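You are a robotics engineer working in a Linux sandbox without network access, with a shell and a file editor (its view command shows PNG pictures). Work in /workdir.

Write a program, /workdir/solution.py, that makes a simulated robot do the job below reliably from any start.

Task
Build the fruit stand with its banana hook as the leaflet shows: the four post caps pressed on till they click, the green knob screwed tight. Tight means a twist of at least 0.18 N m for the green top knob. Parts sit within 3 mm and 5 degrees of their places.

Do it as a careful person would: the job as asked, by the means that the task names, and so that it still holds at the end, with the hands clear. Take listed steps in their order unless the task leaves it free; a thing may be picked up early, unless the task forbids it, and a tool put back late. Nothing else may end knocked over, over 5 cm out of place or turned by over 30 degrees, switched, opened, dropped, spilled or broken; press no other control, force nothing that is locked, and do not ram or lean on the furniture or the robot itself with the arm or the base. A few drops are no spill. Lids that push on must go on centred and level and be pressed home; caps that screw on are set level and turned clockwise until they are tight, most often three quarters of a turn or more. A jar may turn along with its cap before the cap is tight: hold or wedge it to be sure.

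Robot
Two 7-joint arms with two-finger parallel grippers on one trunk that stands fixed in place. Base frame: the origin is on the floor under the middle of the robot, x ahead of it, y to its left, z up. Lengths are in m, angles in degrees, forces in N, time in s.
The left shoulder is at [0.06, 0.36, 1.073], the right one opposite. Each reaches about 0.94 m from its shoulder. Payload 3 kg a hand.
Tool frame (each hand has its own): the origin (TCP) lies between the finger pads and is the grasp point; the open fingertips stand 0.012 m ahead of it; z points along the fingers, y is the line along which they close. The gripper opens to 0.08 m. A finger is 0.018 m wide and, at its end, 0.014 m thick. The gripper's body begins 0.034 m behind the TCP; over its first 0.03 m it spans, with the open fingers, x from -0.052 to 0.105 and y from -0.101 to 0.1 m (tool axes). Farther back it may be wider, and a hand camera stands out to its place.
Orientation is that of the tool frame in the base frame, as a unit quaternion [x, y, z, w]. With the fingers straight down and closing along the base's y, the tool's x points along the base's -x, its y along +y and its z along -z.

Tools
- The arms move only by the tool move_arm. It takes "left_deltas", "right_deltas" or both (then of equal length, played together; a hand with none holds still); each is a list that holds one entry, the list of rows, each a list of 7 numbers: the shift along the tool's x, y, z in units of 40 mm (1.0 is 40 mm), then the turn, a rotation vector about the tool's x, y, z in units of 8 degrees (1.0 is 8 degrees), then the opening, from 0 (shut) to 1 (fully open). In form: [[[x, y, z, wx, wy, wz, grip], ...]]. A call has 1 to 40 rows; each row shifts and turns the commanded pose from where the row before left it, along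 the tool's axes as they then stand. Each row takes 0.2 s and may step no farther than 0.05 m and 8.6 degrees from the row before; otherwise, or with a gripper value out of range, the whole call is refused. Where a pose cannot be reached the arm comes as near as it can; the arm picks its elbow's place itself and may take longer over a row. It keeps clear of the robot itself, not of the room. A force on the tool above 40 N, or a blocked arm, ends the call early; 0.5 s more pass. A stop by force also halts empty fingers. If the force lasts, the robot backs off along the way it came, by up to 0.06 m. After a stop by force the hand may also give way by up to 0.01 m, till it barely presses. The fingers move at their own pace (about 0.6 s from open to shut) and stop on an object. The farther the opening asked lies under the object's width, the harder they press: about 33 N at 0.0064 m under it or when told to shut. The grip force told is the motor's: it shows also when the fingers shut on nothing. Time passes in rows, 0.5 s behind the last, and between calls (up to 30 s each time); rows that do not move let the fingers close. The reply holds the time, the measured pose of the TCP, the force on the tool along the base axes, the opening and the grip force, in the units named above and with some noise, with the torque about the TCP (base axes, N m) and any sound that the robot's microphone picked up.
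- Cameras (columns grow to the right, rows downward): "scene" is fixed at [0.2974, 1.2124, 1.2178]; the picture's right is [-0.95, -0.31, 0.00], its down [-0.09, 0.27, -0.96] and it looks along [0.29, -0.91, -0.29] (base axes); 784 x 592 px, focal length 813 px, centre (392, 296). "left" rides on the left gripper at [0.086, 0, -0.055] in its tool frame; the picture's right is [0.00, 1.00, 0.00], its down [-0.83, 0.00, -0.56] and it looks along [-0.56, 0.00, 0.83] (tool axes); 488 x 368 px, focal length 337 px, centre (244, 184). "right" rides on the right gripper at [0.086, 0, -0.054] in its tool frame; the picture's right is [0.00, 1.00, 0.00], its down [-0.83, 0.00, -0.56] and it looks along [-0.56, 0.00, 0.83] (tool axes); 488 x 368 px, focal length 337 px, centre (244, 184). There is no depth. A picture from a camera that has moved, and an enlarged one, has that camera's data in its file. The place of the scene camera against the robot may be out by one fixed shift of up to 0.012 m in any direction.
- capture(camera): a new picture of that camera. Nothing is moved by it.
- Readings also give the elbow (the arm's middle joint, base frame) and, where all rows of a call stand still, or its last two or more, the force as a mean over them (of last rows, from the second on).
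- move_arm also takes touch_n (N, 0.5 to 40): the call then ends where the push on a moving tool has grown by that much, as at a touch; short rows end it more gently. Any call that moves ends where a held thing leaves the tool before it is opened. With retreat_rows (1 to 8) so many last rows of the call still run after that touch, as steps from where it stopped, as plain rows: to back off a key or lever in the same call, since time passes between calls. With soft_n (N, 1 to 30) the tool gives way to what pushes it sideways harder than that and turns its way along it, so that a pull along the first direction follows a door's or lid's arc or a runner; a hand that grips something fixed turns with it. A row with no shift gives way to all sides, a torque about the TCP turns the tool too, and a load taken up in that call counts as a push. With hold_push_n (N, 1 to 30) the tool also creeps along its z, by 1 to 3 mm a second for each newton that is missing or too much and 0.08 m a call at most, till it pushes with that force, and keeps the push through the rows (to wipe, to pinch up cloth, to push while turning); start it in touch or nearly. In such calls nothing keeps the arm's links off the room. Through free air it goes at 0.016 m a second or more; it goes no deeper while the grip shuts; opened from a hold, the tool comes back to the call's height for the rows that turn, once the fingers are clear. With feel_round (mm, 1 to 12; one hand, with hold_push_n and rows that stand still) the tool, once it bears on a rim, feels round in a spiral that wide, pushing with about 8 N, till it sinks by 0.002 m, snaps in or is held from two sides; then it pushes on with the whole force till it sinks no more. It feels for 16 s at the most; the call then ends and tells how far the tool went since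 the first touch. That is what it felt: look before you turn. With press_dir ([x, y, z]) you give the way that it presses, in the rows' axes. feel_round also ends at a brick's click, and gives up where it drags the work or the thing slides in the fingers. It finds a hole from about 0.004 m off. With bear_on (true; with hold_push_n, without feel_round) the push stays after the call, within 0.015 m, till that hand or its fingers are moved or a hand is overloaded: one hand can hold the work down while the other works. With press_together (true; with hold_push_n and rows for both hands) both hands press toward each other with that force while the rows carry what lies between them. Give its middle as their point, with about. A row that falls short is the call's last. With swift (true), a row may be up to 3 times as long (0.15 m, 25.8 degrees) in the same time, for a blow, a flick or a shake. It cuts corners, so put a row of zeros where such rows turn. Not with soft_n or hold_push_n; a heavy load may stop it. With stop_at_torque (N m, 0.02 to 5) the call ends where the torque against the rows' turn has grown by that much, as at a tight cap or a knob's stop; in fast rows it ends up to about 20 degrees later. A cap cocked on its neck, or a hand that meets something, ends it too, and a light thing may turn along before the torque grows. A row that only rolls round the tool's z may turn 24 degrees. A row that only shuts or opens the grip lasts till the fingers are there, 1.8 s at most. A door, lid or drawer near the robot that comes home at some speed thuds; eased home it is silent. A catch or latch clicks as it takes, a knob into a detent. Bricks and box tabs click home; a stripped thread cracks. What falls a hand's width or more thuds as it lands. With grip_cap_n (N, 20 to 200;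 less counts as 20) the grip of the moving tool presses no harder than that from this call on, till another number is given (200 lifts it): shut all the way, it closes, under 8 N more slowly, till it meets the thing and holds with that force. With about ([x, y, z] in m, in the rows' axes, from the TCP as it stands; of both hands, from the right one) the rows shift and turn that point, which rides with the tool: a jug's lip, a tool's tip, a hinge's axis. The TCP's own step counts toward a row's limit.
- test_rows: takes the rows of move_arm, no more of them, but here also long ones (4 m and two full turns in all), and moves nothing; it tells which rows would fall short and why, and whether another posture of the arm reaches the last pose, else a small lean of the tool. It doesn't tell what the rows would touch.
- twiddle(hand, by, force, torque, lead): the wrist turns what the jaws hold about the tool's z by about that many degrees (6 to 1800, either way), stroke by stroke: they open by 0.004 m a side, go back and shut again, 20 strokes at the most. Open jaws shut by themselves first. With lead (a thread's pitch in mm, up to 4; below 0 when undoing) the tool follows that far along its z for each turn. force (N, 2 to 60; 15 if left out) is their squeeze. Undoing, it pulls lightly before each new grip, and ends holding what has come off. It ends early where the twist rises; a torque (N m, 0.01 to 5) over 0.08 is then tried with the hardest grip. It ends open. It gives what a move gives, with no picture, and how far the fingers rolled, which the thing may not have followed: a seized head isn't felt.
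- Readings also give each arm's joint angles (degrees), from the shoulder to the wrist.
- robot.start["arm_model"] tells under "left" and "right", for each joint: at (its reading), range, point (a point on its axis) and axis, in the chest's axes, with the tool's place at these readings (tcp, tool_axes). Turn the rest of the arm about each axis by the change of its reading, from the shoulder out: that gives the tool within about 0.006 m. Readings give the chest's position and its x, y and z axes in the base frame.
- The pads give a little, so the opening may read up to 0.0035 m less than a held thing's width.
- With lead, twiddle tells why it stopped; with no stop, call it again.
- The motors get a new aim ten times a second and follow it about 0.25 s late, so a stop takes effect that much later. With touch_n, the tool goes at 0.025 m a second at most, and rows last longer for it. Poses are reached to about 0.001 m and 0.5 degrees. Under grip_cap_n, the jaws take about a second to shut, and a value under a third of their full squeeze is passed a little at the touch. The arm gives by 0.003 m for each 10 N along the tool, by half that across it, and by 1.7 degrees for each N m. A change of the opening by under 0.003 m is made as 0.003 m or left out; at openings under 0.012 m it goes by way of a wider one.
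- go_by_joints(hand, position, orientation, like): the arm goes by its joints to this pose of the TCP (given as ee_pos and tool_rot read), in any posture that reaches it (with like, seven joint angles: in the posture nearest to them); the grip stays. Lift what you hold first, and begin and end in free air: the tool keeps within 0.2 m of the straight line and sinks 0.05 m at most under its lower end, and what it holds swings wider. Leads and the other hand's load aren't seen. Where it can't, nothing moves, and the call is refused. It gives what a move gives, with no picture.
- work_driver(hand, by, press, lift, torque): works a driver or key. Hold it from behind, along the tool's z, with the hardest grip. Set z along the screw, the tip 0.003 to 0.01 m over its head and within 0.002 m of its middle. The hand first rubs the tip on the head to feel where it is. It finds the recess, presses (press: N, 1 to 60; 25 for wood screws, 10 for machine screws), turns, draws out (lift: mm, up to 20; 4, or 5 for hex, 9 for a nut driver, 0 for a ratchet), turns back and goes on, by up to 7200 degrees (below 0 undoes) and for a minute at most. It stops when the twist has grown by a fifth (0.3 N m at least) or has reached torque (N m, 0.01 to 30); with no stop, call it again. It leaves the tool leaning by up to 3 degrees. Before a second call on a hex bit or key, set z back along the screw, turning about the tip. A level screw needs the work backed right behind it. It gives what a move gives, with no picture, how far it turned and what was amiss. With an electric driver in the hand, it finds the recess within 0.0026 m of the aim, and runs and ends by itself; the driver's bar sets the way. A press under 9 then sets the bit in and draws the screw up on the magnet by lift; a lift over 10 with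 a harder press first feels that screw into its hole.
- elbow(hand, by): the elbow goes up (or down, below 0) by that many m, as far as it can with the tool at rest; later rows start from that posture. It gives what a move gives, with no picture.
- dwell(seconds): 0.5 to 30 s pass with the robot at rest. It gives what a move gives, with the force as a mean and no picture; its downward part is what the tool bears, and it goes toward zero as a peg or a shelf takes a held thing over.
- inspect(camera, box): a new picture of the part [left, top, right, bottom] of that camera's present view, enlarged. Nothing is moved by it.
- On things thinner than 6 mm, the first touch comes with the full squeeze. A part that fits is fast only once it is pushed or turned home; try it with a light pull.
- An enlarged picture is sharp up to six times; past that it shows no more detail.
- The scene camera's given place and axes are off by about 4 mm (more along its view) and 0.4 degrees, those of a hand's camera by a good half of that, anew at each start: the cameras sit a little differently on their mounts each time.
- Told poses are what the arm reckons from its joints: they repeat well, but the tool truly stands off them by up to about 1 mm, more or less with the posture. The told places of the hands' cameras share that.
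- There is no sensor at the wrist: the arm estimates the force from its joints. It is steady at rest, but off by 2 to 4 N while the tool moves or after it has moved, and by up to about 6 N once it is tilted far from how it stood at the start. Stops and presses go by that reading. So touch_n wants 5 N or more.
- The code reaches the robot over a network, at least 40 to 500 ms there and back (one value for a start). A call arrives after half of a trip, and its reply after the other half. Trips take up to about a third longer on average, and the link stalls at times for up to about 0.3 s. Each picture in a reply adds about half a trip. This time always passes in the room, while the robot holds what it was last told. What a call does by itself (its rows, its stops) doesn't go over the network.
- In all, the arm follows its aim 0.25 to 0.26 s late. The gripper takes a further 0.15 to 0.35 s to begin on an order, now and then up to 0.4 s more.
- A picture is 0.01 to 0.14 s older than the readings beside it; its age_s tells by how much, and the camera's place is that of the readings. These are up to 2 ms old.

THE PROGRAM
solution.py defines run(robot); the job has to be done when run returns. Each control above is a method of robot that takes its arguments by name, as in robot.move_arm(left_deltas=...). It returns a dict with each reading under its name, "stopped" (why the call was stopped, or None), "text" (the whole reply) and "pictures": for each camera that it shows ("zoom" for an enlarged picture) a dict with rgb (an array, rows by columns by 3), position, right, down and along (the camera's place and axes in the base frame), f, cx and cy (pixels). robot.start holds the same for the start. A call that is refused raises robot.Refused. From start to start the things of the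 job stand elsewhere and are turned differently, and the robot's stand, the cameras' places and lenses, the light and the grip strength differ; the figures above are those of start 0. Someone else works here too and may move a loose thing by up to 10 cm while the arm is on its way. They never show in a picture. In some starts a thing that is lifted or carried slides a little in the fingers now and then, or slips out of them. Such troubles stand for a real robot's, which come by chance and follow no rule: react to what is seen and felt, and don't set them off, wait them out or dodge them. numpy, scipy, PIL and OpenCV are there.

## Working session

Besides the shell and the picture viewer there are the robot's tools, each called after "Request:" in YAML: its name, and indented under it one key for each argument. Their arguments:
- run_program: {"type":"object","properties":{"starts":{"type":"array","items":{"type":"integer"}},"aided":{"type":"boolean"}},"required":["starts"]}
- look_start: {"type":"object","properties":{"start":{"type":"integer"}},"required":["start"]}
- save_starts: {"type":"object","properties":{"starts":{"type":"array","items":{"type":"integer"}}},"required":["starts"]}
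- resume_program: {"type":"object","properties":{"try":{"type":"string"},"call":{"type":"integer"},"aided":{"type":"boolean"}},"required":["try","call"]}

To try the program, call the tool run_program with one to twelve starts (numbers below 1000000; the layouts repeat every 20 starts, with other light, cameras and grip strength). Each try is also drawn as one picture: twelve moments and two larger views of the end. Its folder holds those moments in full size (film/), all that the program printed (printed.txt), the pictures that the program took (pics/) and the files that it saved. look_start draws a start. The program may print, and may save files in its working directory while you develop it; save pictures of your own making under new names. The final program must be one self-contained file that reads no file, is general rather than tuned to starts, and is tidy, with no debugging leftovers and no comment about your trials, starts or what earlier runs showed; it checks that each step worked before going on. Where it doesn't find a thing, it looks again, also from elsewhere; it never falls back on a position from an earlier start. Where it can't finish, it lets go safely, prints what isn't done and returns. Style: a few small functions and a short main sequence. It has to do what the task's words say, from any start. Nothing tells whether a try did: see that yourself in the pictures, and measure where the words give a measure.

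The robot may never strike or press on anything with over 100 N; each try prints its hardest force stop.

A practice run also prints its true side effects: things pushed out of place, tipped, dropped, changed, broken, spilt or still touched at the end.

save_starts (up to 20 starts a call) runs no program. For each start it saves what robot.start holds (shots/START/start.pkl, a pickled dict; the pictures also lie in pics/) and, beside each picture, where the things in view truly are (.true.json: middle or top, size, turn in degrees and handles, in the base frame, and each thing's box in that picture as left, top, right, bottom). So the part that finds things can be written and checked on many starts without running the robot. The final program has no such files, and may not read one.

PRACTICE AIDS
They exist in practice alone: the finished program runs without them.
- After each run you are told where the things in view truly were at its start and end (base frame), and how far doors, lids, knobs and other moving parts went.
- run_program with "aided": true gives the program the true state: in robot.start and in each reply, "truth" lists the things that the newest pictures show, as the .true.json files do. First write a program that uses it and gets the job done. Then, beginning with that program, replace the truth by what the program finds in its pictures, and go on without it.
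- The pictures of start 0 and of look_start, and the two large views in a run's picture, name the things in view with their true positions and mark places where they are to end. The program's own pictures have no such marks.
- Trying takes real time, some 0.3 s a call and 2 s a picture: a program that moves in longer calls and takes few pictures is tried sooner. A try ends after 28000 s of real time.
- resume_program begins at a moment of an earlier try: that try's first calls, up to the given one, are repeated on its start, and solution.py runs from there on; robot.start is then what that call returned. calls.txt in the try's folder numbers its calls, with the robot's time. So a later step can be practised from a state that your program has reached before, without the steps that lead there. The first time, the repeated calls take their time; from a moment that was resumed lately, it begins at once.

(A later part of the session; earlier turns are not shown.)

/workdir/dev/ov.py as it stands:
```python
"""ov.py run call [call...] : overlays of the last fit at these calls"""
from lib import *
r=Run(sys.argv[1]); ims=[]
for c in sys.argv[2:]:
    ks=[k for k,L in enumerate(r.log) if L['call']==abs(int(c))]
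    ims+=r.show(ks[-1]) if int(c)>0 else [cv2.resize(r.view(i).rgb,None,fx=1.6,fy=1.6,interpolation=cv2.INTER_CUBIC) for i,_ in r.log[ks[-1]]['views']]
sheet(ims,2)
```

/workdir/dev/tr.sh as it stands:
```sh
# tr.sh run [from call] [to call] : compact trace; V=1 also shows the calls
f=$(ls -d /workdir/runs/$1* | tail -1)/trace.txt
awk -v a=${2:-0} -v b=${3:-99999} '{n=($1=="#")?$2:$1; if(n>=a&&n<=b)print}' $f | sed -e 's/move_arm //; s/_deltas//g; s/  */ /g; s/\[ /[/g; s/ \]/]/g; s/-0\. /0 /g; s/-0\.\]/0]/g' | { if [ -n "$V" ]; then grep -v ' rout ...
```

Request:
run_program:
  starts: [100,101,102]

```text
start 100: the program ran to its end; ended at 790 s after 448 calls; force stops 0; side effects: fc side1 is still touched; picture: runs/017_start100/film.png
truly, at the start (base frame, m): bamboo base with posts middle [0.701, 0.02, 0.788], turned -87.0 degrees; long dark board middle [0.867, 0.325, 0.765], turned -90.0 degrees; floor slat middle [0.713, 0.325, 0.755], turned -90.0 degrees; long dark board middle [0.829, 0.325, 0.765], turned -90.0 degrees; floor slat middle [0.669, 0.325, 0.755], turned -90.0 degrees; long dark board middle [0.791, 0.325, 0.765], turned -90.0 degrees; floor slat middle [0.625, 0.325, 0.755], turned -90.0 degrees; long dark board middle [0.753, 0.325, 0.765], turned -90.0 degrees; floor slat middle [0.581, 0.325, 0.755], turned -90.0 degrees; end board with hand slot middle [0.876, -0.227, 0.782], turned -89.0 degrees; notched bearer middle [0.714, -0.161, 0.758], turned -89.0 degrees; end board with hand slot middle [0.836, -0.228, 0.782], turned -89.0 degrees; notched bearer middle [0.715, -0.206, 0.758], turned -89.0 degrees; mast middle [0.859, -0.378, 0.873], turned -89.0 degrees; banana hook arm middle [0.714, -0.261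, 0.76], turned -89.0 degrees; green top knob middle [0.629, -0.363, 0.761], turned -89.0 degrees
truly, at the end (base frame, m): bamboo base with posts middle [0.648, 0.001, 0.788], turned -90.0 degrees; long dark board middle [0.867, 0.325, 0.765], turned -90.0 degrees; floor slat middle [0.571, 0.001, 0.775], turned -90.0 degrees; long dark board middle [0.71, 0.007, 0.852], turned -90.0 degrees; floor slat middle [0.608, 0.0, 0.775], turned -90.0 degrees; long dark board middle [0.54, 0.0, 0.777], turned -90.0 degrees; floor slat middle [0.644, 0.0, 0.775], turned -90.0 degrees; long dark board middle [0.711, 0.001, 0.777], turned -90.0 degrees; floor slat middle [0.68, 0.0, 0.775], turned -90.0 degrees; end board with hand slot middle [0.626, -0.111, 0.794], turned -180.0 degrees; notched bearer middle [0.626, -0.059, 0.764], turned -90.0 degrees; end board with hand slot middle [0.626, 0.113, 0.794], turned 180.0 degrees; notched bearer middle [0.625, 0.061, 0.764], turned -90.0 degrees; banana hook arm middle [0.718, -0.26, 0.76], turned -90.0 degrees; green top knob middle [0.631, -0.361, 0.761], turned -90.0 degrees; dark post cap middle [0.708, -0.33, 0.758], turned -90.0 degrees
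the left arm stopped on its way: stopped in row 3 (left hand): the held thing left the tool; the commanded pose is now the measured one: trying again
the long board does not go in: trying again
the long board does not go in: trying again
the long board does not go in: trying again
FAILED the long board does not go in

start 101: the program ran to its end; ended at 651 s after 340 calls; force stops 0; side effects: none; picture: runs/017_start101/film.png
truly, at the start (base frame, m): bamboo base with posts middle [0.718, 0.021, 0.788], turned -90.0 degrees; long dark board middle [0.864, 0.308, 0.765], turned -92.0 degrees; floor slat middle [0.71, 0.313, 0.755], turned -92.0 degrees; long dark board middle [0.826, 0.309, 0.765], turned -92.0 degrees; floor slat middle [0.666, 0.315, 0.755], turned -92.0 degrees; long dark board middle [0.788, 0.31, 0.765], turned -92.0 degrees; floor slat middle [0.622, 0.316, 0.755], turned -92.0 degrees; long dark board middle [0.75, 0.312, 0.765], turned -92.0 degrees; floor slat middle [0.578, 0.318, 0.755], turned -92.0 degrees; end board with hand slot middle [0.863, -0.23, 0.782], turned -88.0 degrees; notched bearer middle [0.701, -0.165, 0.758], turned -88.0 degrees; end board with hand slot middle [0.823, -0.232, 0.782], turned -88.0 degrees; notched bearer middle [0.702, -0.21, 0.758], turned -88.0 degrees; mast middle [0.847, -0.381, 0.873], turned -88.0 degrees; banana hook arm middle [0.701, -0.265, 0.76], turned -88.0 degrees; green top knob middle [0.616, -0.367, 0.761], turned -88.0 degrees
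truly, at the end (base frame, m): bamboo base with posts middle [0.648, 0.001, 0.788], turned -90.0 degrees; long dark board middle [0.864, 0.308, 0.765], turned -92.0 degrees; floor slat middle [0.572, 0.002, 0.775], turned -90.0 degrees; long dark board middle [0.826, 0.309, 0.765], turned -92.0 degrees; floor slat middle [0.609, -0.001, 0.775], turned -90.0 degrees; long dark board middle [0.788, 0.31, 0.765], turned -92.0 degrees; floor slat middle [0.645, 0.0, 0.775], turned -90.0 degrees; long dark board middle [0.75, 0.312, 0.765], turned -92.0 degrees; floor slat middle [0.68, 0.0, 0.775], turned -90.0 degrees; end board with hand slot middle [0.863, -0.23, 0.782], turned -88.0 degrees; notched bearer middle [0.626, -0.059, 0.764], turned -90.0 degrees; end board with hand slot middle [0.823, -0.232, 0.782], turned -88.0 degrees; notched bearer middle [0.626, 0.061, 0.764], turned -90.0 degrees; mast middle [0.847, -0.381, 0.873], turned -88.0 degrees; banana hook arm middle [0.701, -0.265, 0.76], turned -88.0 degrees; green top knob middle [0.616, -0.367, 0.761], turned -88.0 degrees
the stand is not where it was: trying again
no slat is to be had: trying again
no slat is to be had: trying again
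FAILED no slat is to be had

start 102: the program ran to its end; ended at 1149 s after 589 calls; force stops 0; side effects: none; picture: runs/017_start102/film.png
truly, at the start (base frame, m): bamboo base with posts middle [0.767, 0.017, 0.788], turned -88.0 degrees; long dark board middle [0.867, 0.325, 0.765], turned -90.0 degrees; floor slat middle [0.713, 0.325, 0.755], turned -90.0 degrees; long dark board middle [0.829, 0.325, 0.765], turned -90.0 degrees; floor slat middle [0.669, 0.325, 0.755], turned -90.0 degrees; long dark board middle [0.791, 0.325, 0.765], turned -90.0 degrees; floor slat middle [0.625, 0.325, 0.755], turned -90.0 degrees; long dark board middle [0.753, 0.325, 0.765], turned -90.0 degrees; floor slat middle [0.581, 0.325, 0.755], turned -90.0 degrees; end board with hand slot middle [0.865, -0.235, 0.782], turned -90.0 degrees; notched bearer middle [0.705, -0.165, 0.758], turned -90.0 degrees; end board with hand slot middle [0.825, -0.235, 0.782], turned -90.0 degrees; notched bearer middle [0.705, -0.21, 0.758], turned -90.0 degrees; mast middle [0.845, -0.385, 0.873], turned -90.0 degrees; banana hook arm middle [0.703, -0.265, 0.76], turned -90.0 degrees; green top knob middle [0.615, -0.365, 0.761], turned -90.0 degrees
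truly, at the end (base frame, m): bamboo base with posts middle [0.767, 0.018, 0.788], turned -89.0 degrees; long dark board middle [0.659, 0.015, 0.811], turned -89.0 degrees; floor slat middle [0.691, 0.015, 0.775], turned -89.0 degrees; long dark board middle [0.828, 0.018, 0.811], turned -89.0 degrees; floor slat middle [0.727, 0.016, 0.775], turned -89.0 degrees; long dark board middle [0.659, 0.015, 0.777], turned -89.0 degrees; floor slat middle [0.763, 0.017, 0.775], turned -89.0 degrees; long dark board middle [0.829, 0.018, 0.777], turned -89.0 degrees; floor slat middle [0.799, 0.017, 0.775], turned -89.0 degrees; end board with hand slot middle [0.747, -0.095, 0.794], turned -179.0 degrees; notched bearer middle [0.746, -0.043, 0.764], turned -89.0 degrees; end board with hand slot middle [0.741, 0.129, 0.794], turned -179.0 degrees; notched bearer middle [0.743, 0.078, 0.764], turned -89.0 degrees; mast middle [0.866, 0.02, 0.886], turned 1.0 degrees; banana hook arm middle [0.801, 0.02, 0.99], turned -90.0 degrees; green top knob middle [0.863, 0.02, 1.014], turned -175.0 degrees
the left arm stopped on its way: stopped in row 3 (left hand): the held thing left the tool; the commanded pose is now the measured one: trying again
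```

```bash
cd /workdir; ls runs | tail -4; nproc
```

```text
016_start21
017_start100
017_start101
017_start102
2
```

```bash
cd /workdir; for s in 100 101 102; do echo == $s; grep -n -E 'SETBACK|left the tool|heard|thud' runs/017_start$s/trace.txt | cut -c1-260; done; sed -i 's#f=$(ls -d /workdir/runs/$1\* | tail -1)#f=$(ls -d /workdir/runs/$1* | tail -1)#' dev/tr.sh
```

```text
== 100
210:170 move_arm left {'left_deltas': 12} [0.6649, 0.3058, 0.8358] F [-0.1, 0.2, -0.5] w 0.0 stopped in row 3 (left hand): the held thing left the tool; the commanded pose is now the measured one stopped in row 3 (left hand): the held thing left the tool; the 
212:# 170 SETBACK the left arm stopped on its way: stopped in row 3 (left hand): the held thing left the tool; the commanded pose is now the measured one
489:# 385 SETBACK the long board does not go in
518:# 407 SETBACK the long board does not go in
549:# 429 SETBACK the long board does not go in
580:# 448 SETBACK the long board does not go in
== 101
258:# 206 SETBACK the stand is not where it was
321:# 252 SETBACK no slat is to be had
375:# 296 SETBACK no slat is to be had
431:# 340 SETBACK no slat is to be had
== 102
248:194 move_arm left {'left_deltas': 15} [0.7127, 0.3255, 0.8869] F [0.7, -0.4, -0.3] w 0.0 stopped in row 3 (left hand): the held thing left the tool; the commanded pose is now the measured one stopped in row 3 (left hand): the held thing left the tool; the 
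250:# 194 SETBACK the left arm stopped on its way: stopped in row 3 (left hand): the held thing left the tool; the commanded pose is now the measured one
527:409 move_arm right {'right_deltas': 3} [0.709, 0.1105, 0.8437] F [-6.0, -0.6, 12.9] w 0.0302  heard: snap
569:436 move_arm right {'right_deltas': 3} [0.7089, -0.1122, 0.8431] F [-1.0, -1.2, 11.2] w 0.0304  heard: snap
610:464 move_arm right {'right_deltas': 3} [0.5392, 0.1118, 0.8423] F [-3.8, -3.2, 15.7] w 0.0304  heard: snap
653:491 move_arm right {'right_deltas': 3} [0.5392, -0.1125, 0.8441] F [-3.6, -1.2, 9.5] w 0.0302  heard: snap
```

View /workdir/runs/017_start102/film.png

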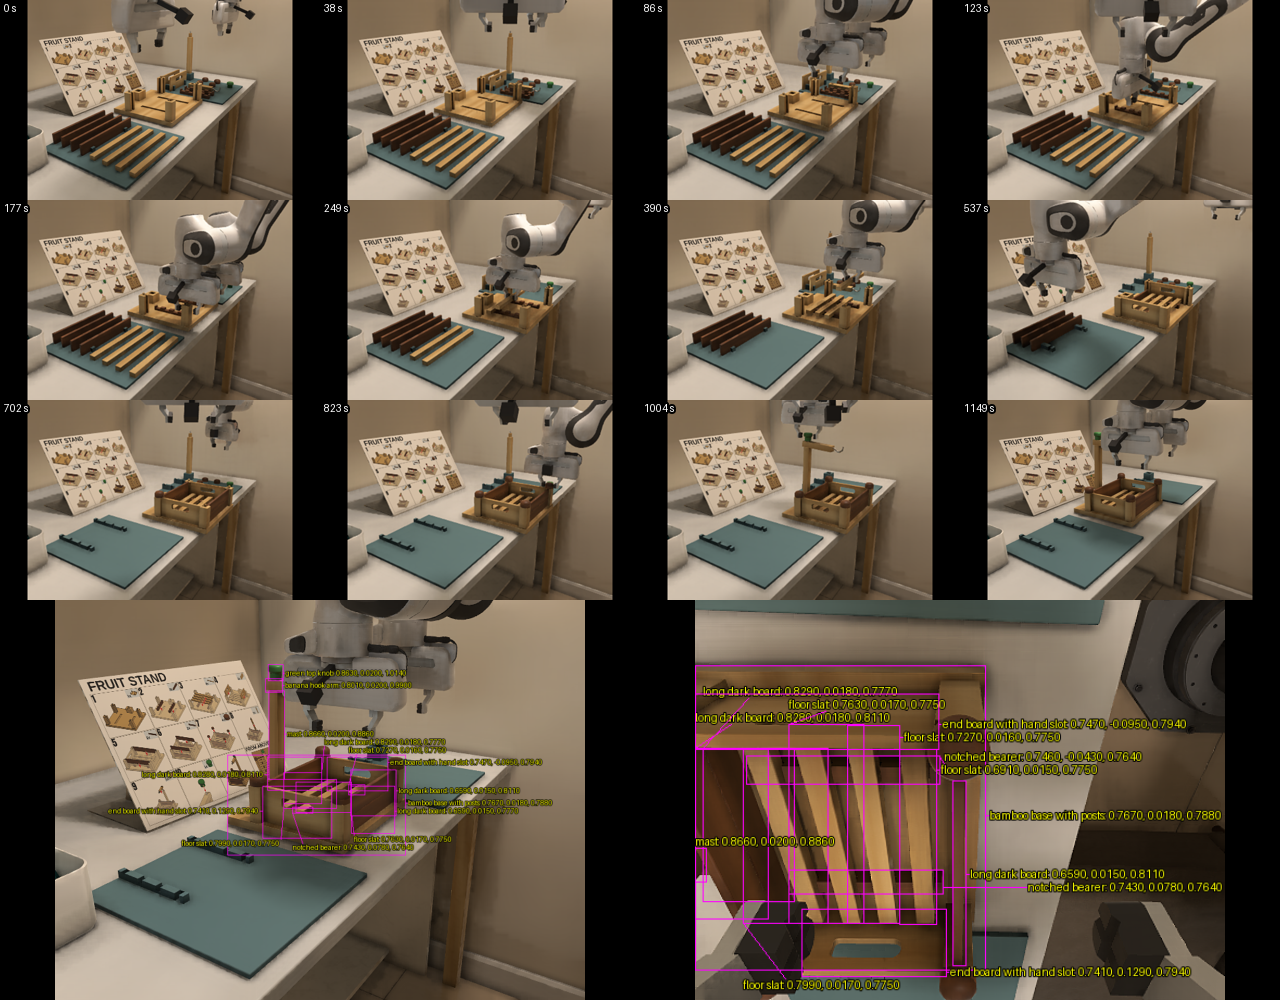

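```bash
cd /workdir; V=1 W=170 sh dev/tr.sh 017_start100 160 171 | grep -v lag; echo; V=1 W=170 sh dev/tr.sh 017_start102 186 194| grep -v lag; echo;  W=170 sh dev/tr.sh 017_start100 355 408; echo; W=170 sh dev/tr.sh 017_start101 186 208
```

```text
160 right {'right': 2} [0.4915, -0.3066, 1.0821] F [-0.3, -1.2, 0.8] w 0.08 
161 left {'left': 12} [0.6685, 0.324, 0.8771] F [-0.9, -1.1, 1.0] w 0.0798 
162 left {'left': 2} [0.6679, 0.3245, 0.8636] F [-2.0, -1.5, -0.5] w 0.0798 
# 163 look_over slat [-0.74 -0.7 0.] [0 0 -0.01] 0.97
164 left {'left': 6, 'touch_n': 10} [0.6685, 0.3244, 0.8035] F [0.3, -2.2, 1.2] w 0.0798 
# 165 look_over slat [0. -0.34 0.] [0 0 0] 0.97
166 left {'left': 1} [0.6685, 0.3244, 0.8036] F [0.2, -2.1, 1.1] w 0.0345 
167 left {'left': 9, 'touch_n': 10} [0.6695, 0.3239, 0.7634] F [0.6, -0.5, 0.6] w 0.0345 
168 left {'left': 1} [0.6693, 0.3239, 0.7633] F [0.4, -0.4, 0.8] w 0.0172 
169 left {'left': 7} [0.669, 0.3239, 0.8083] F [-0.4, -0.9, -2.6] w 0.0172 
170 left {'left': 12} [0.6649, 0.3058, 0.8358] F [-0.1, 0.2, -0.5] w 0.0 stopped in row 3 (left hand): the held thing left the tool; the commanded pose is now the measure
# 170 SETBACK the left arm stopped on its way: stopped in row 3 (left hand): the held thing left the tool; the commanded pose is now the measured one
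171 left {'left': 1} [0.6645, 0.3054, 0.8361] F [2.8, -1.5, -1.4] w 0.006 

186 left {'left': 2} [0.7134, 0.3258, 0.8641] F [1.2, -0.8, -0.1] w 0.08 
# 187 look_over slat [-0.39 -0.36 0.] [0. 0 0.16] 0.97
188 left {'left': 5, 'touch_n': 10} [0.7132, 0.3254, 0.8044] F [-0.9, -1.1, -0.6] w 0.08 
# 189 look_over slat [0. 0.18 0.] [0. 0 -0.07] 0.97
190 left {'left': 1} [0.7132, 0.3253, 0.8045] F [-0.9, -1.1, -0.6] w 0.0258 
191 left {'left': 10, 'touch_n': 10} [0.7134, 0.3252, 0.7649] F [0.1, -0.3, -1.6] w 0.0258 
192 left {'left': 1} [0.7133, 0.3252, 0.7647] F [0.3, -0.1, -1.4] w 0.0171 
193 left {'left': 7} [0.7131, 0.3254, 0.8098] F [0.1, 0.5, -1.2] w 0.0171 
194 left {'left': 15} [0.7127, 0.3255, 0.8869] F [0.7, -0.4, -0.3] w 0.0 stopped in row 3 (left hand): the held thing left the tool; the commanded pose is now the measure
# 194 SETBACK the left arm stopped on its way: stopped in row 3 (left hand): the held thing left the tool; the commanded pose is now the measured one

# 355 measure long board part [-0.02 -0.86 3.23] [0 0.11 0.02] base [1.42 0.34 0] [0.04] share 0.71 0.78
# 358 measure long board part [0.49 -0.47 -0.14] [0 -0.06 0.1] base [0.11 -0.09 0] [0.04] share 0.6 0.82
# 358 lined [1.32 -0.07 73.19] [0.24 0.14 -0.18] 1.51 aim 0.76
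359 left {'left': 23, 'touch_n': 10} [0.7104, -0.0006, 0.8444] F [-0.3, -2.7, 1.5] w 0.0073 stopped in row 20 (left hand): the force on the tool changed by as much as was
# 359 set_in long board above 18.5 stopped in row 20 (left hand): the force on the tool changed by as much as was asked; the commanded pose now lies on the row's line, as
# 363 measure long board part [1.8 -0.09 3.6] [0 -1.86 0.01] base [0.26 -0.44 0] [0.01] share 0.29 0.77
# 363 lined [4.23 -0.89 76.39] [0.08 -1.88 -0.02] 4.37 aim 2.68
# 366 measure long board part [0.12 -0.01 1.56] [0 -1.67 -0.02] base [0.01 0.32 0] [0.01] share 0.42 0.78
# 366 lined [1.73 -0.43 74.9] [-0.24 -1.77 0.37] 2.12 aim 0.88
# 369 measure long board part [0.24 -0.13 -0.07] [0.01 -0.27 0.15] base [-0.08 -0.05 0] [-0.03] share 0.34 0.77
# 369 lined [1.76 -0.88 72.68] [0.1 -0.09 0.46] 2.49 aim 1.01
# 372 measure long board part [1.12 -0.11 0.5] [0. -1.37 0.11] base [0. -0.18 0] [0.01] share 0.16 0.75
# 372 lined [2.64 -0.1 74.09] [0.08 -1.46 0.08] 2.69 aim 1.63
373 left {'left': 23, 'touch_n': 10} [0.7117, 0.0005, 0.8456] F [0.8, -0.3, 1.7] w 0.0073 stopped in row 18 (left hand): the force on the tool changed by as much as was a
# 373 set_in long board above 25.16 stopped in row 18 (left hand): the force on the tool changed by as much as was asked; the commanded pose now lies on the row's line, a
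# 377 measure long board part [1.07 -0.09 2.62] [-0.01 -1.42 -0.02] base [-0.09 -0.02 0] [0.06] share 0.12 0.74
# 377 lined [1.17 0.09 75.76] [0 -1.18 0.] 1.2 aim 1.07
# 380 measure long board part [-0.45 -0.14 2.16] [0. -0.48 0.05] base [0.11 0.18 0] [-0.08] share 0.26 0.77
# 380 lined [-0.64 -0.05 75.47] [0. -0.2 -0.03] 0.77 aim 0.82
# 383 measure long board part [-0.07 -0.08 1.78] [-0.01 -1.2 0.02] base [-0.09 -0.19 0] [0.] share 0.26 0.72
# 383 lined [-0.23 -0.48 74.53] [0.41 -0.83 0.03] 1.05 aim 0.69
384 left {'left': 23, 'touch_n': 10} [0.7109, 0.002, 0.8271] F [-0.2, 0.0, 2.7] w 0.0073 stopped in row 22 (left hand): the force on the tool changed by as much as was as
# 384 set_in long board above 13.12 stopped in row 22 (left hand): the force on the tool changed by as much as was asked; the commanded pose now lies on the row's line, a
# 385 SETBACK the long board does not go in
# 389 measure long board part [-1.1 0.1 -1.34] [0. 1.73 -0.06] base [0.13 0.34 0] [-0.03] share 0.24 0.84
# 392 measure long board part [0.02 -0.02 1.25] [0.01 0.79 0.03] base [0.03 -0.25 0] [0.05] share 0.26 0.75
# 392 lined [-0.37 -0.08 74.23] [0.02 0.81 0.26] 0.67 aim 0.58
393 left {'left': 23, 'touch_n': 10} [0.7111, 0.0013, 0.8445] F [-0.8, -0.4, 1.3] w 0.0073 stopped in row 18 (left hand): the force on the tool changed by as much as was 
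# 393 set_in long board above 30.44 stopped in row 18 (left hand): the force on the tool changed by as much as was asked; the commanded pose now lies on the row's line, a
# 397 measure long board part [-0.53 -0.03 3.17] [0.02 0.73 0.14] base [-0.22 -0.06 0] [0.02] share 0.1 0.76
# 397 lined [-1.1 -0.03 76.22] [-0.31 1.05 -0.25] 1.25 aim 0.68
398 left {'left': 23, 'touch_n': 10} [0.7111, -0.0, 0.8448] F [0.2, -1.4, 1.1] w 0.0073 stopped in row 17 (left hand): the force on the tool changed by as much as was ask
# 398 set_in long board above 33.9 stopped in row 17 (left hand): the force on the tool changed by as much as was asked; the commanded pose now lies on the row's line, as
# 402 measure long board part [-3.13 -0.12 2.62] [0.03 1.47 0.14] base [0.01 0.32 0] [-0.04] share 0.04 0.72
# 402 lined [-3.19 0.35 75.33] [0.04 1.54 0.32] 3.38 aim 3.42
# 405 measure long board part [0.19 -0.16 2.9] [-0.01 -0.67 0.02] base [-0.06 -0.23 0] [0.01] share 0.04 0.74
# 405 lined [0.29 -0.09 75.85] [-0.15 -0.74 -0.16] 0.48 aim 0.45
406 left {'left': 23, 'touch_n': 10} [0.7111, 0.0041, 0.8483] F [-1.0, -1.3, 0.1] w 0.0073 stopped in row 15 (left hand): the force on the tool changed by as much as was 
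# 406 set_in long board above 42.87 stopped in row 15 (left hand): the force on the tool changed by as much as was asked; the commanded pose now lies on the row's line, a
# 407 SETBACK the long board does not go in

# 187 look_over slat [-0.75 -0.17 0.] [0 0 -0.01] 0.97
# 189 look_over slat [0 -0.05 0.] [0 0 0] 0.97
# 197 measure slat part [-0.1 0.27 0.4] [0. -0.09 0.07] base [-0.51 -0.61 0.] [0.18] share 0.93 0.59
# 200 measure slat part [-0.56 0.22 -0.77] [0. 0.26 0.05] base [-0.03 0. 0.] [0.03] share 0.89 0.63
# 200 lined [-0.2 0.23 9.53] [0 0. 0.15] 0.55 aim 0.55
# 201 set_in slat above 0.83 None
# 206 measure slat part [1.96 -0.15 0.01] [0 -0.65 -0.17] base [0.44 0.61 0.] [-0.37] share 0.89 0.4
# 206 SETBACK the stand is not where it was
```

```bash
cd /workdir/dev; python3 ov.py 017_start100 355 363; cp ../pics/m.png ../pics/m1.png; python3 ov.py 017_start101 200 206
```

```text
(no output)
```

View /workdir/pics/m1.png

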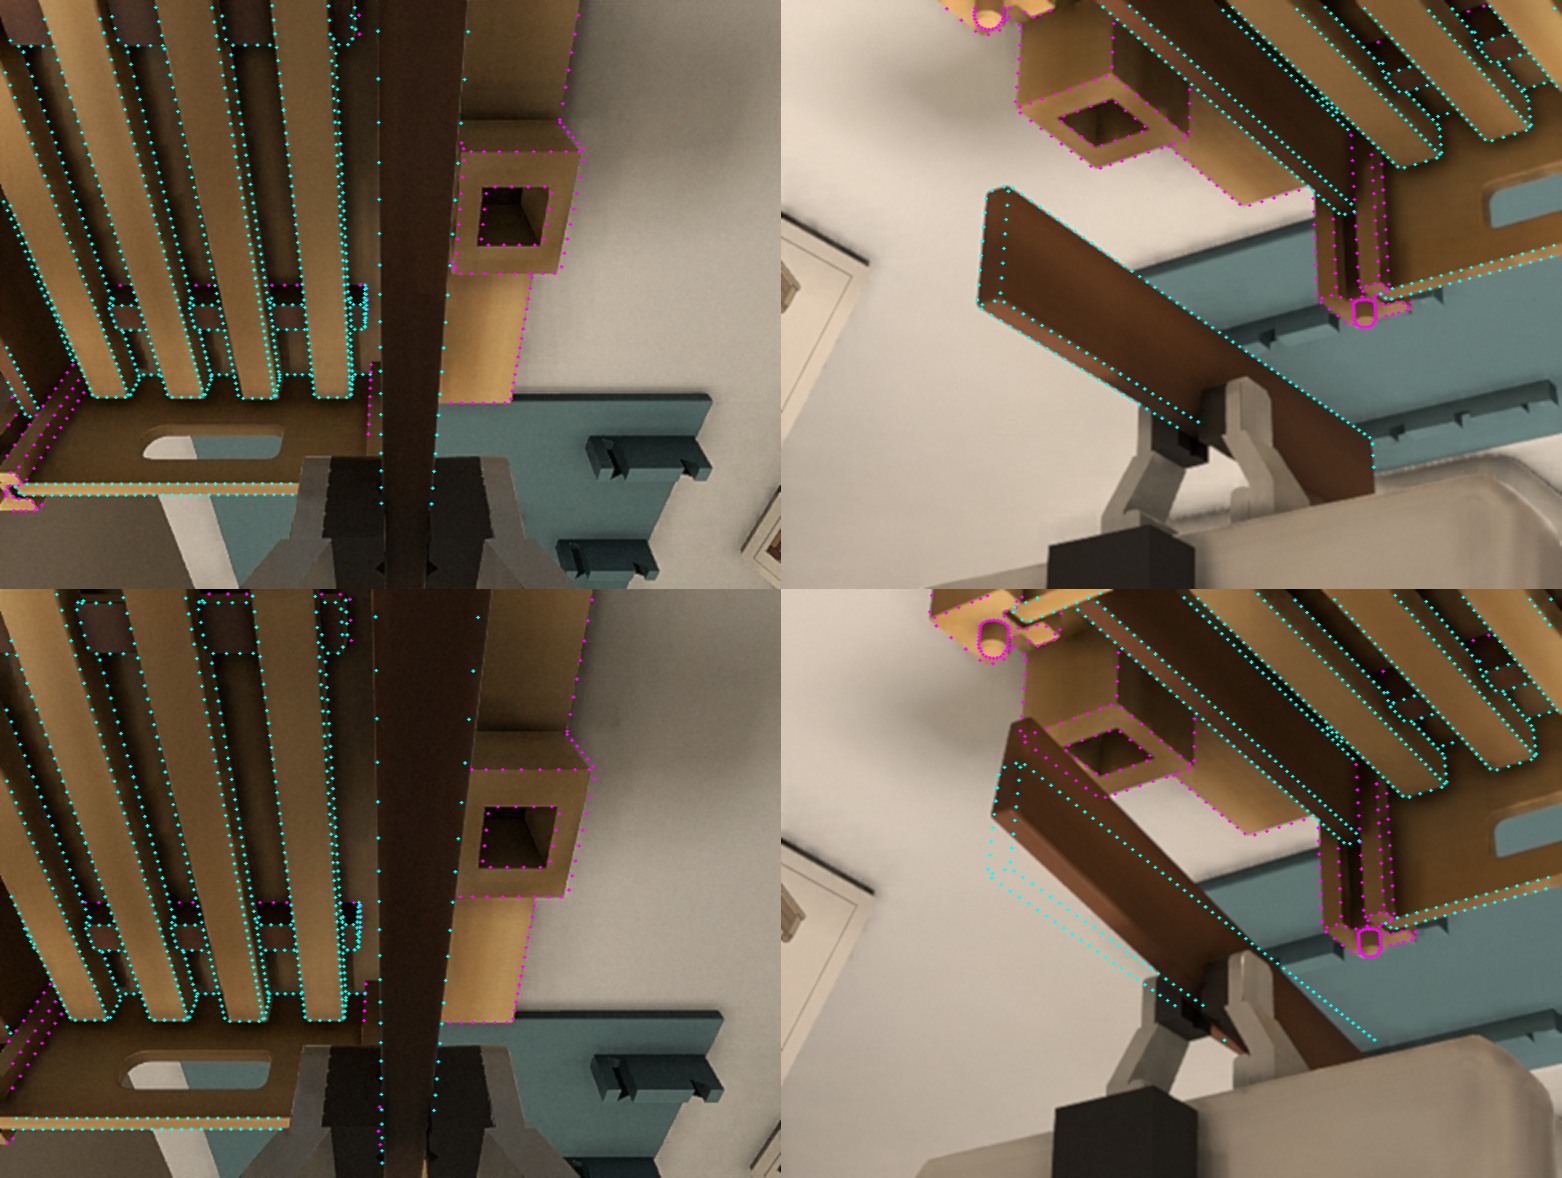

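View /workdir/pics/m.png

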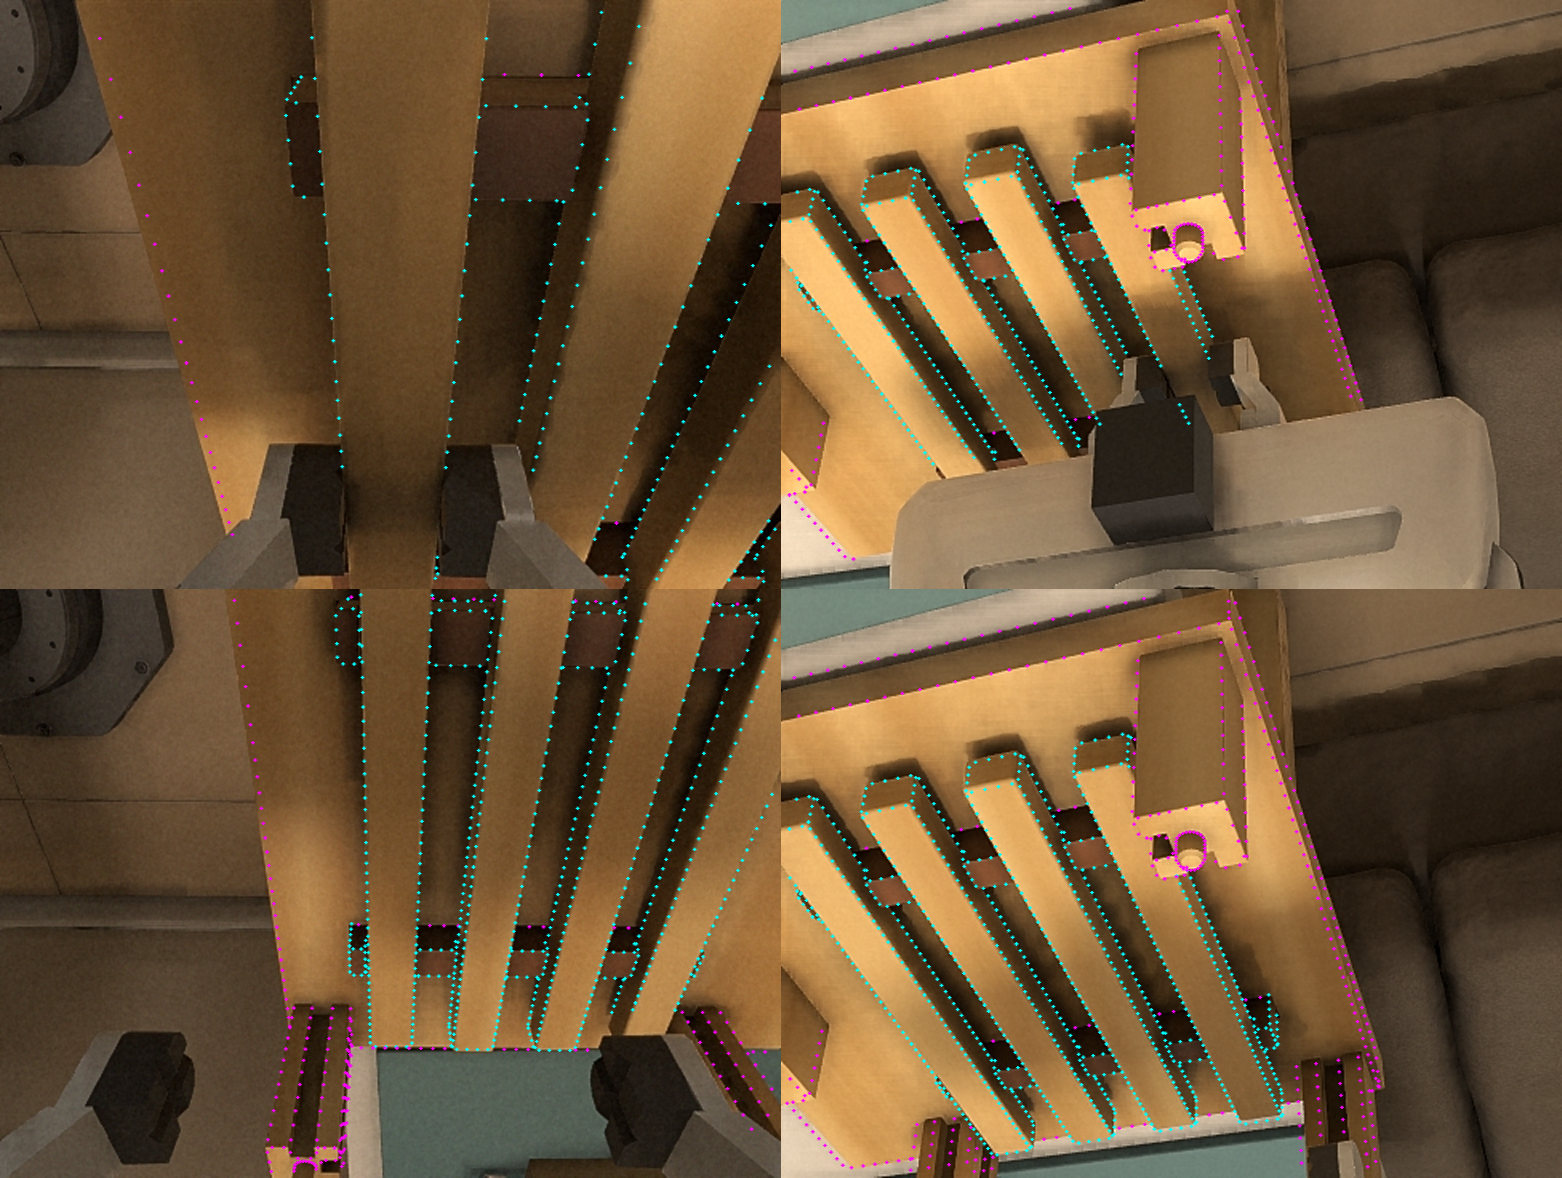

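```bash
cd /workdir/dev; python3 ov.py 017_start100 358 -358; cd ..; grep -h -E 'measure (long|end)|lined|set_in (long|end)|placed (long|end)' runs/017_start102/trace.txt | sed -e 's/  */ /g; s/\[ /[/g; s/ \]/]/g' | awk '$2>215 && $2<395' | cut -c1-150
```

```text
# 238 lined [0.3 -0.33 10.38] [0. -0.2 0.2] 0.78 aim 0.32
# 259 measure end board part [2.15 -0.22 2.19] [-0. -0.25 -0.03] base [-0.92 -0.67 -0.] [0.05] share 0.86 0.88
# 262 measure end board part [-0.09 -0.18 -0.7] [0. -0.03 0.01] base [0.02 0.18 -0.] [-0.02] share 0.89 0.89
# 262 lined [0.41 -0.61 72.49] [-0. -0.05 -0.1] 0.86 aim 0.42
# 263 set_in end board above 0.69 None
# 268 measure end board part [0.4 0.21 -0.6] [-0. -0.05 -0.06] base [0.04 0.02 -0.] [0.03] share 0.98 0.89
# 268 placed end board [0.53 0.18 0.09] [-0. -0.1 -0.2]
# 283 measure end board part [1.17 -0.35 1.16] [0. -0.12 -0.02] base [0.32 0.43 -0.] [0.14] share 0.75 0.97
# 286 measure end board part [0.03 -0.18 -0.09] [0. 0.01 -0.02] base [-0.15 0.1 -0.] [-0.06] share 0.6 0.92
# 286 lined [0.65 -0.53 72.31] [-0.01 -0.26 0.1] 0.94 aim 0.53
# 287 set_in end board above 0.18 None
# 292 measure end board part [0.13 0.46 -0.16] [-0. 0.15 -0.16] base [0.43 -0.18 -0.] [-0.05] share 0.99 0.94
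# 292 placed end board [0.01 0.38 0.01] [-0.12 0.01 -0.02]
# 307 measure long board part [0.4 -0.72 0.65] [-0. 0.02 0.01] base [-1.16 0.56 -0.] [-0.03] share 0.74 0.92
# 310 measure long board part [0.06 -0.21 -0.19] [0. 0.05 -0.03] base [0.2 -0.04 -0.] [0.01] share 0.67 0.91
# 310 lined [0. -0.55 72.26] [-0.08 0.15 -0.03] 0.61 aim 0.21
# 311 set_in long board above -0.14 None
# 316 measure long board part [-0.67 0.6 0.] [0. -0.27 0.12] base [-0.06 0.05 -0.] [0.02] share 0.96 0.9
# 316 placed long board [-0.74 0.19 -0.14] [-0.08 -0.12 0.07]
# 331 measure long board part [1.61 -0.58 0.44] [0. -0.29 0.01] base [1.28 0.04 -0.] [0.02] share 0.76 0.84
# 334 measure long board part [-0.51 -0.35 0.14] [-0. 0.11 -0.03] base [0.24 -0. -0.] [-0.] share 0.82 0.84
# 334 lined [-0.01 -0.34 72.77] [-0. 0.15 -0.24] 0.79 aim 0.51
# 335 set_in long board above -0.03 None
# 340 measure long board part [0.4 -0.53 0.22] [0. -0. 0.14] base [0.27 0.07 -0.] [-0.08] share 0.94 0.88
# 340 placed long board [-0.1 -0.3 0.19] [-0.16 0.15 -0.02]
# 355 measure long board part [0.21 -0.76 -0.15] [0. -0.13 0.06] base [-1.92 -0.15 -0.] [0.06] share 0.64 0.89
# 358 measure long board part [-0.15 -0.26 0.1] [0. -0.07 0.05] base [0.23 -0.13 -0.] [0.04] share 0.7 0.89
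# 358 lined [-0.47 -0.18 72.86] [-0.08 -0.28 -0.04] 0.68 aim 0.23
# 359 set_in long board above 0.55 None
# 364 measure long board part [-0.65 0.49 -0.78] [0. 0.04 -0.09] base [0.33 0.25 -0.] [-0.12] share 0.93 0.85
# 364 placed long board [-1.35 0.68 -0.23] [0.32 -0.16 -0.02]
# 379 measure long board part [1.1 -0.69 2.64] [0. -0.21 -0.03] base [0.96 -0.3 -0.] [0.03] share 0.72 0.82
# 382 measure long board part [-0.09 -0.13 0.13] [-0. 0.11 -0.02] base [0.03 0.04 -0.] [0.02] share 0.77 0.84
# 382 lined [-0.62 -0.42 73.77] [0.16 0.22 0.11] 0.89 aim 0.27
# 383 set_in long board above 0.57 None
# 388 measure long board part [0.18 0.05 -0.33] [-0. -0.25 -0.09] base [0.28 0.24 -0.] [-0.1] share 0.9 0.87
# 388 placed long board [-0.59 0.36 0.24] [0.08 -0.11 0.11]
```

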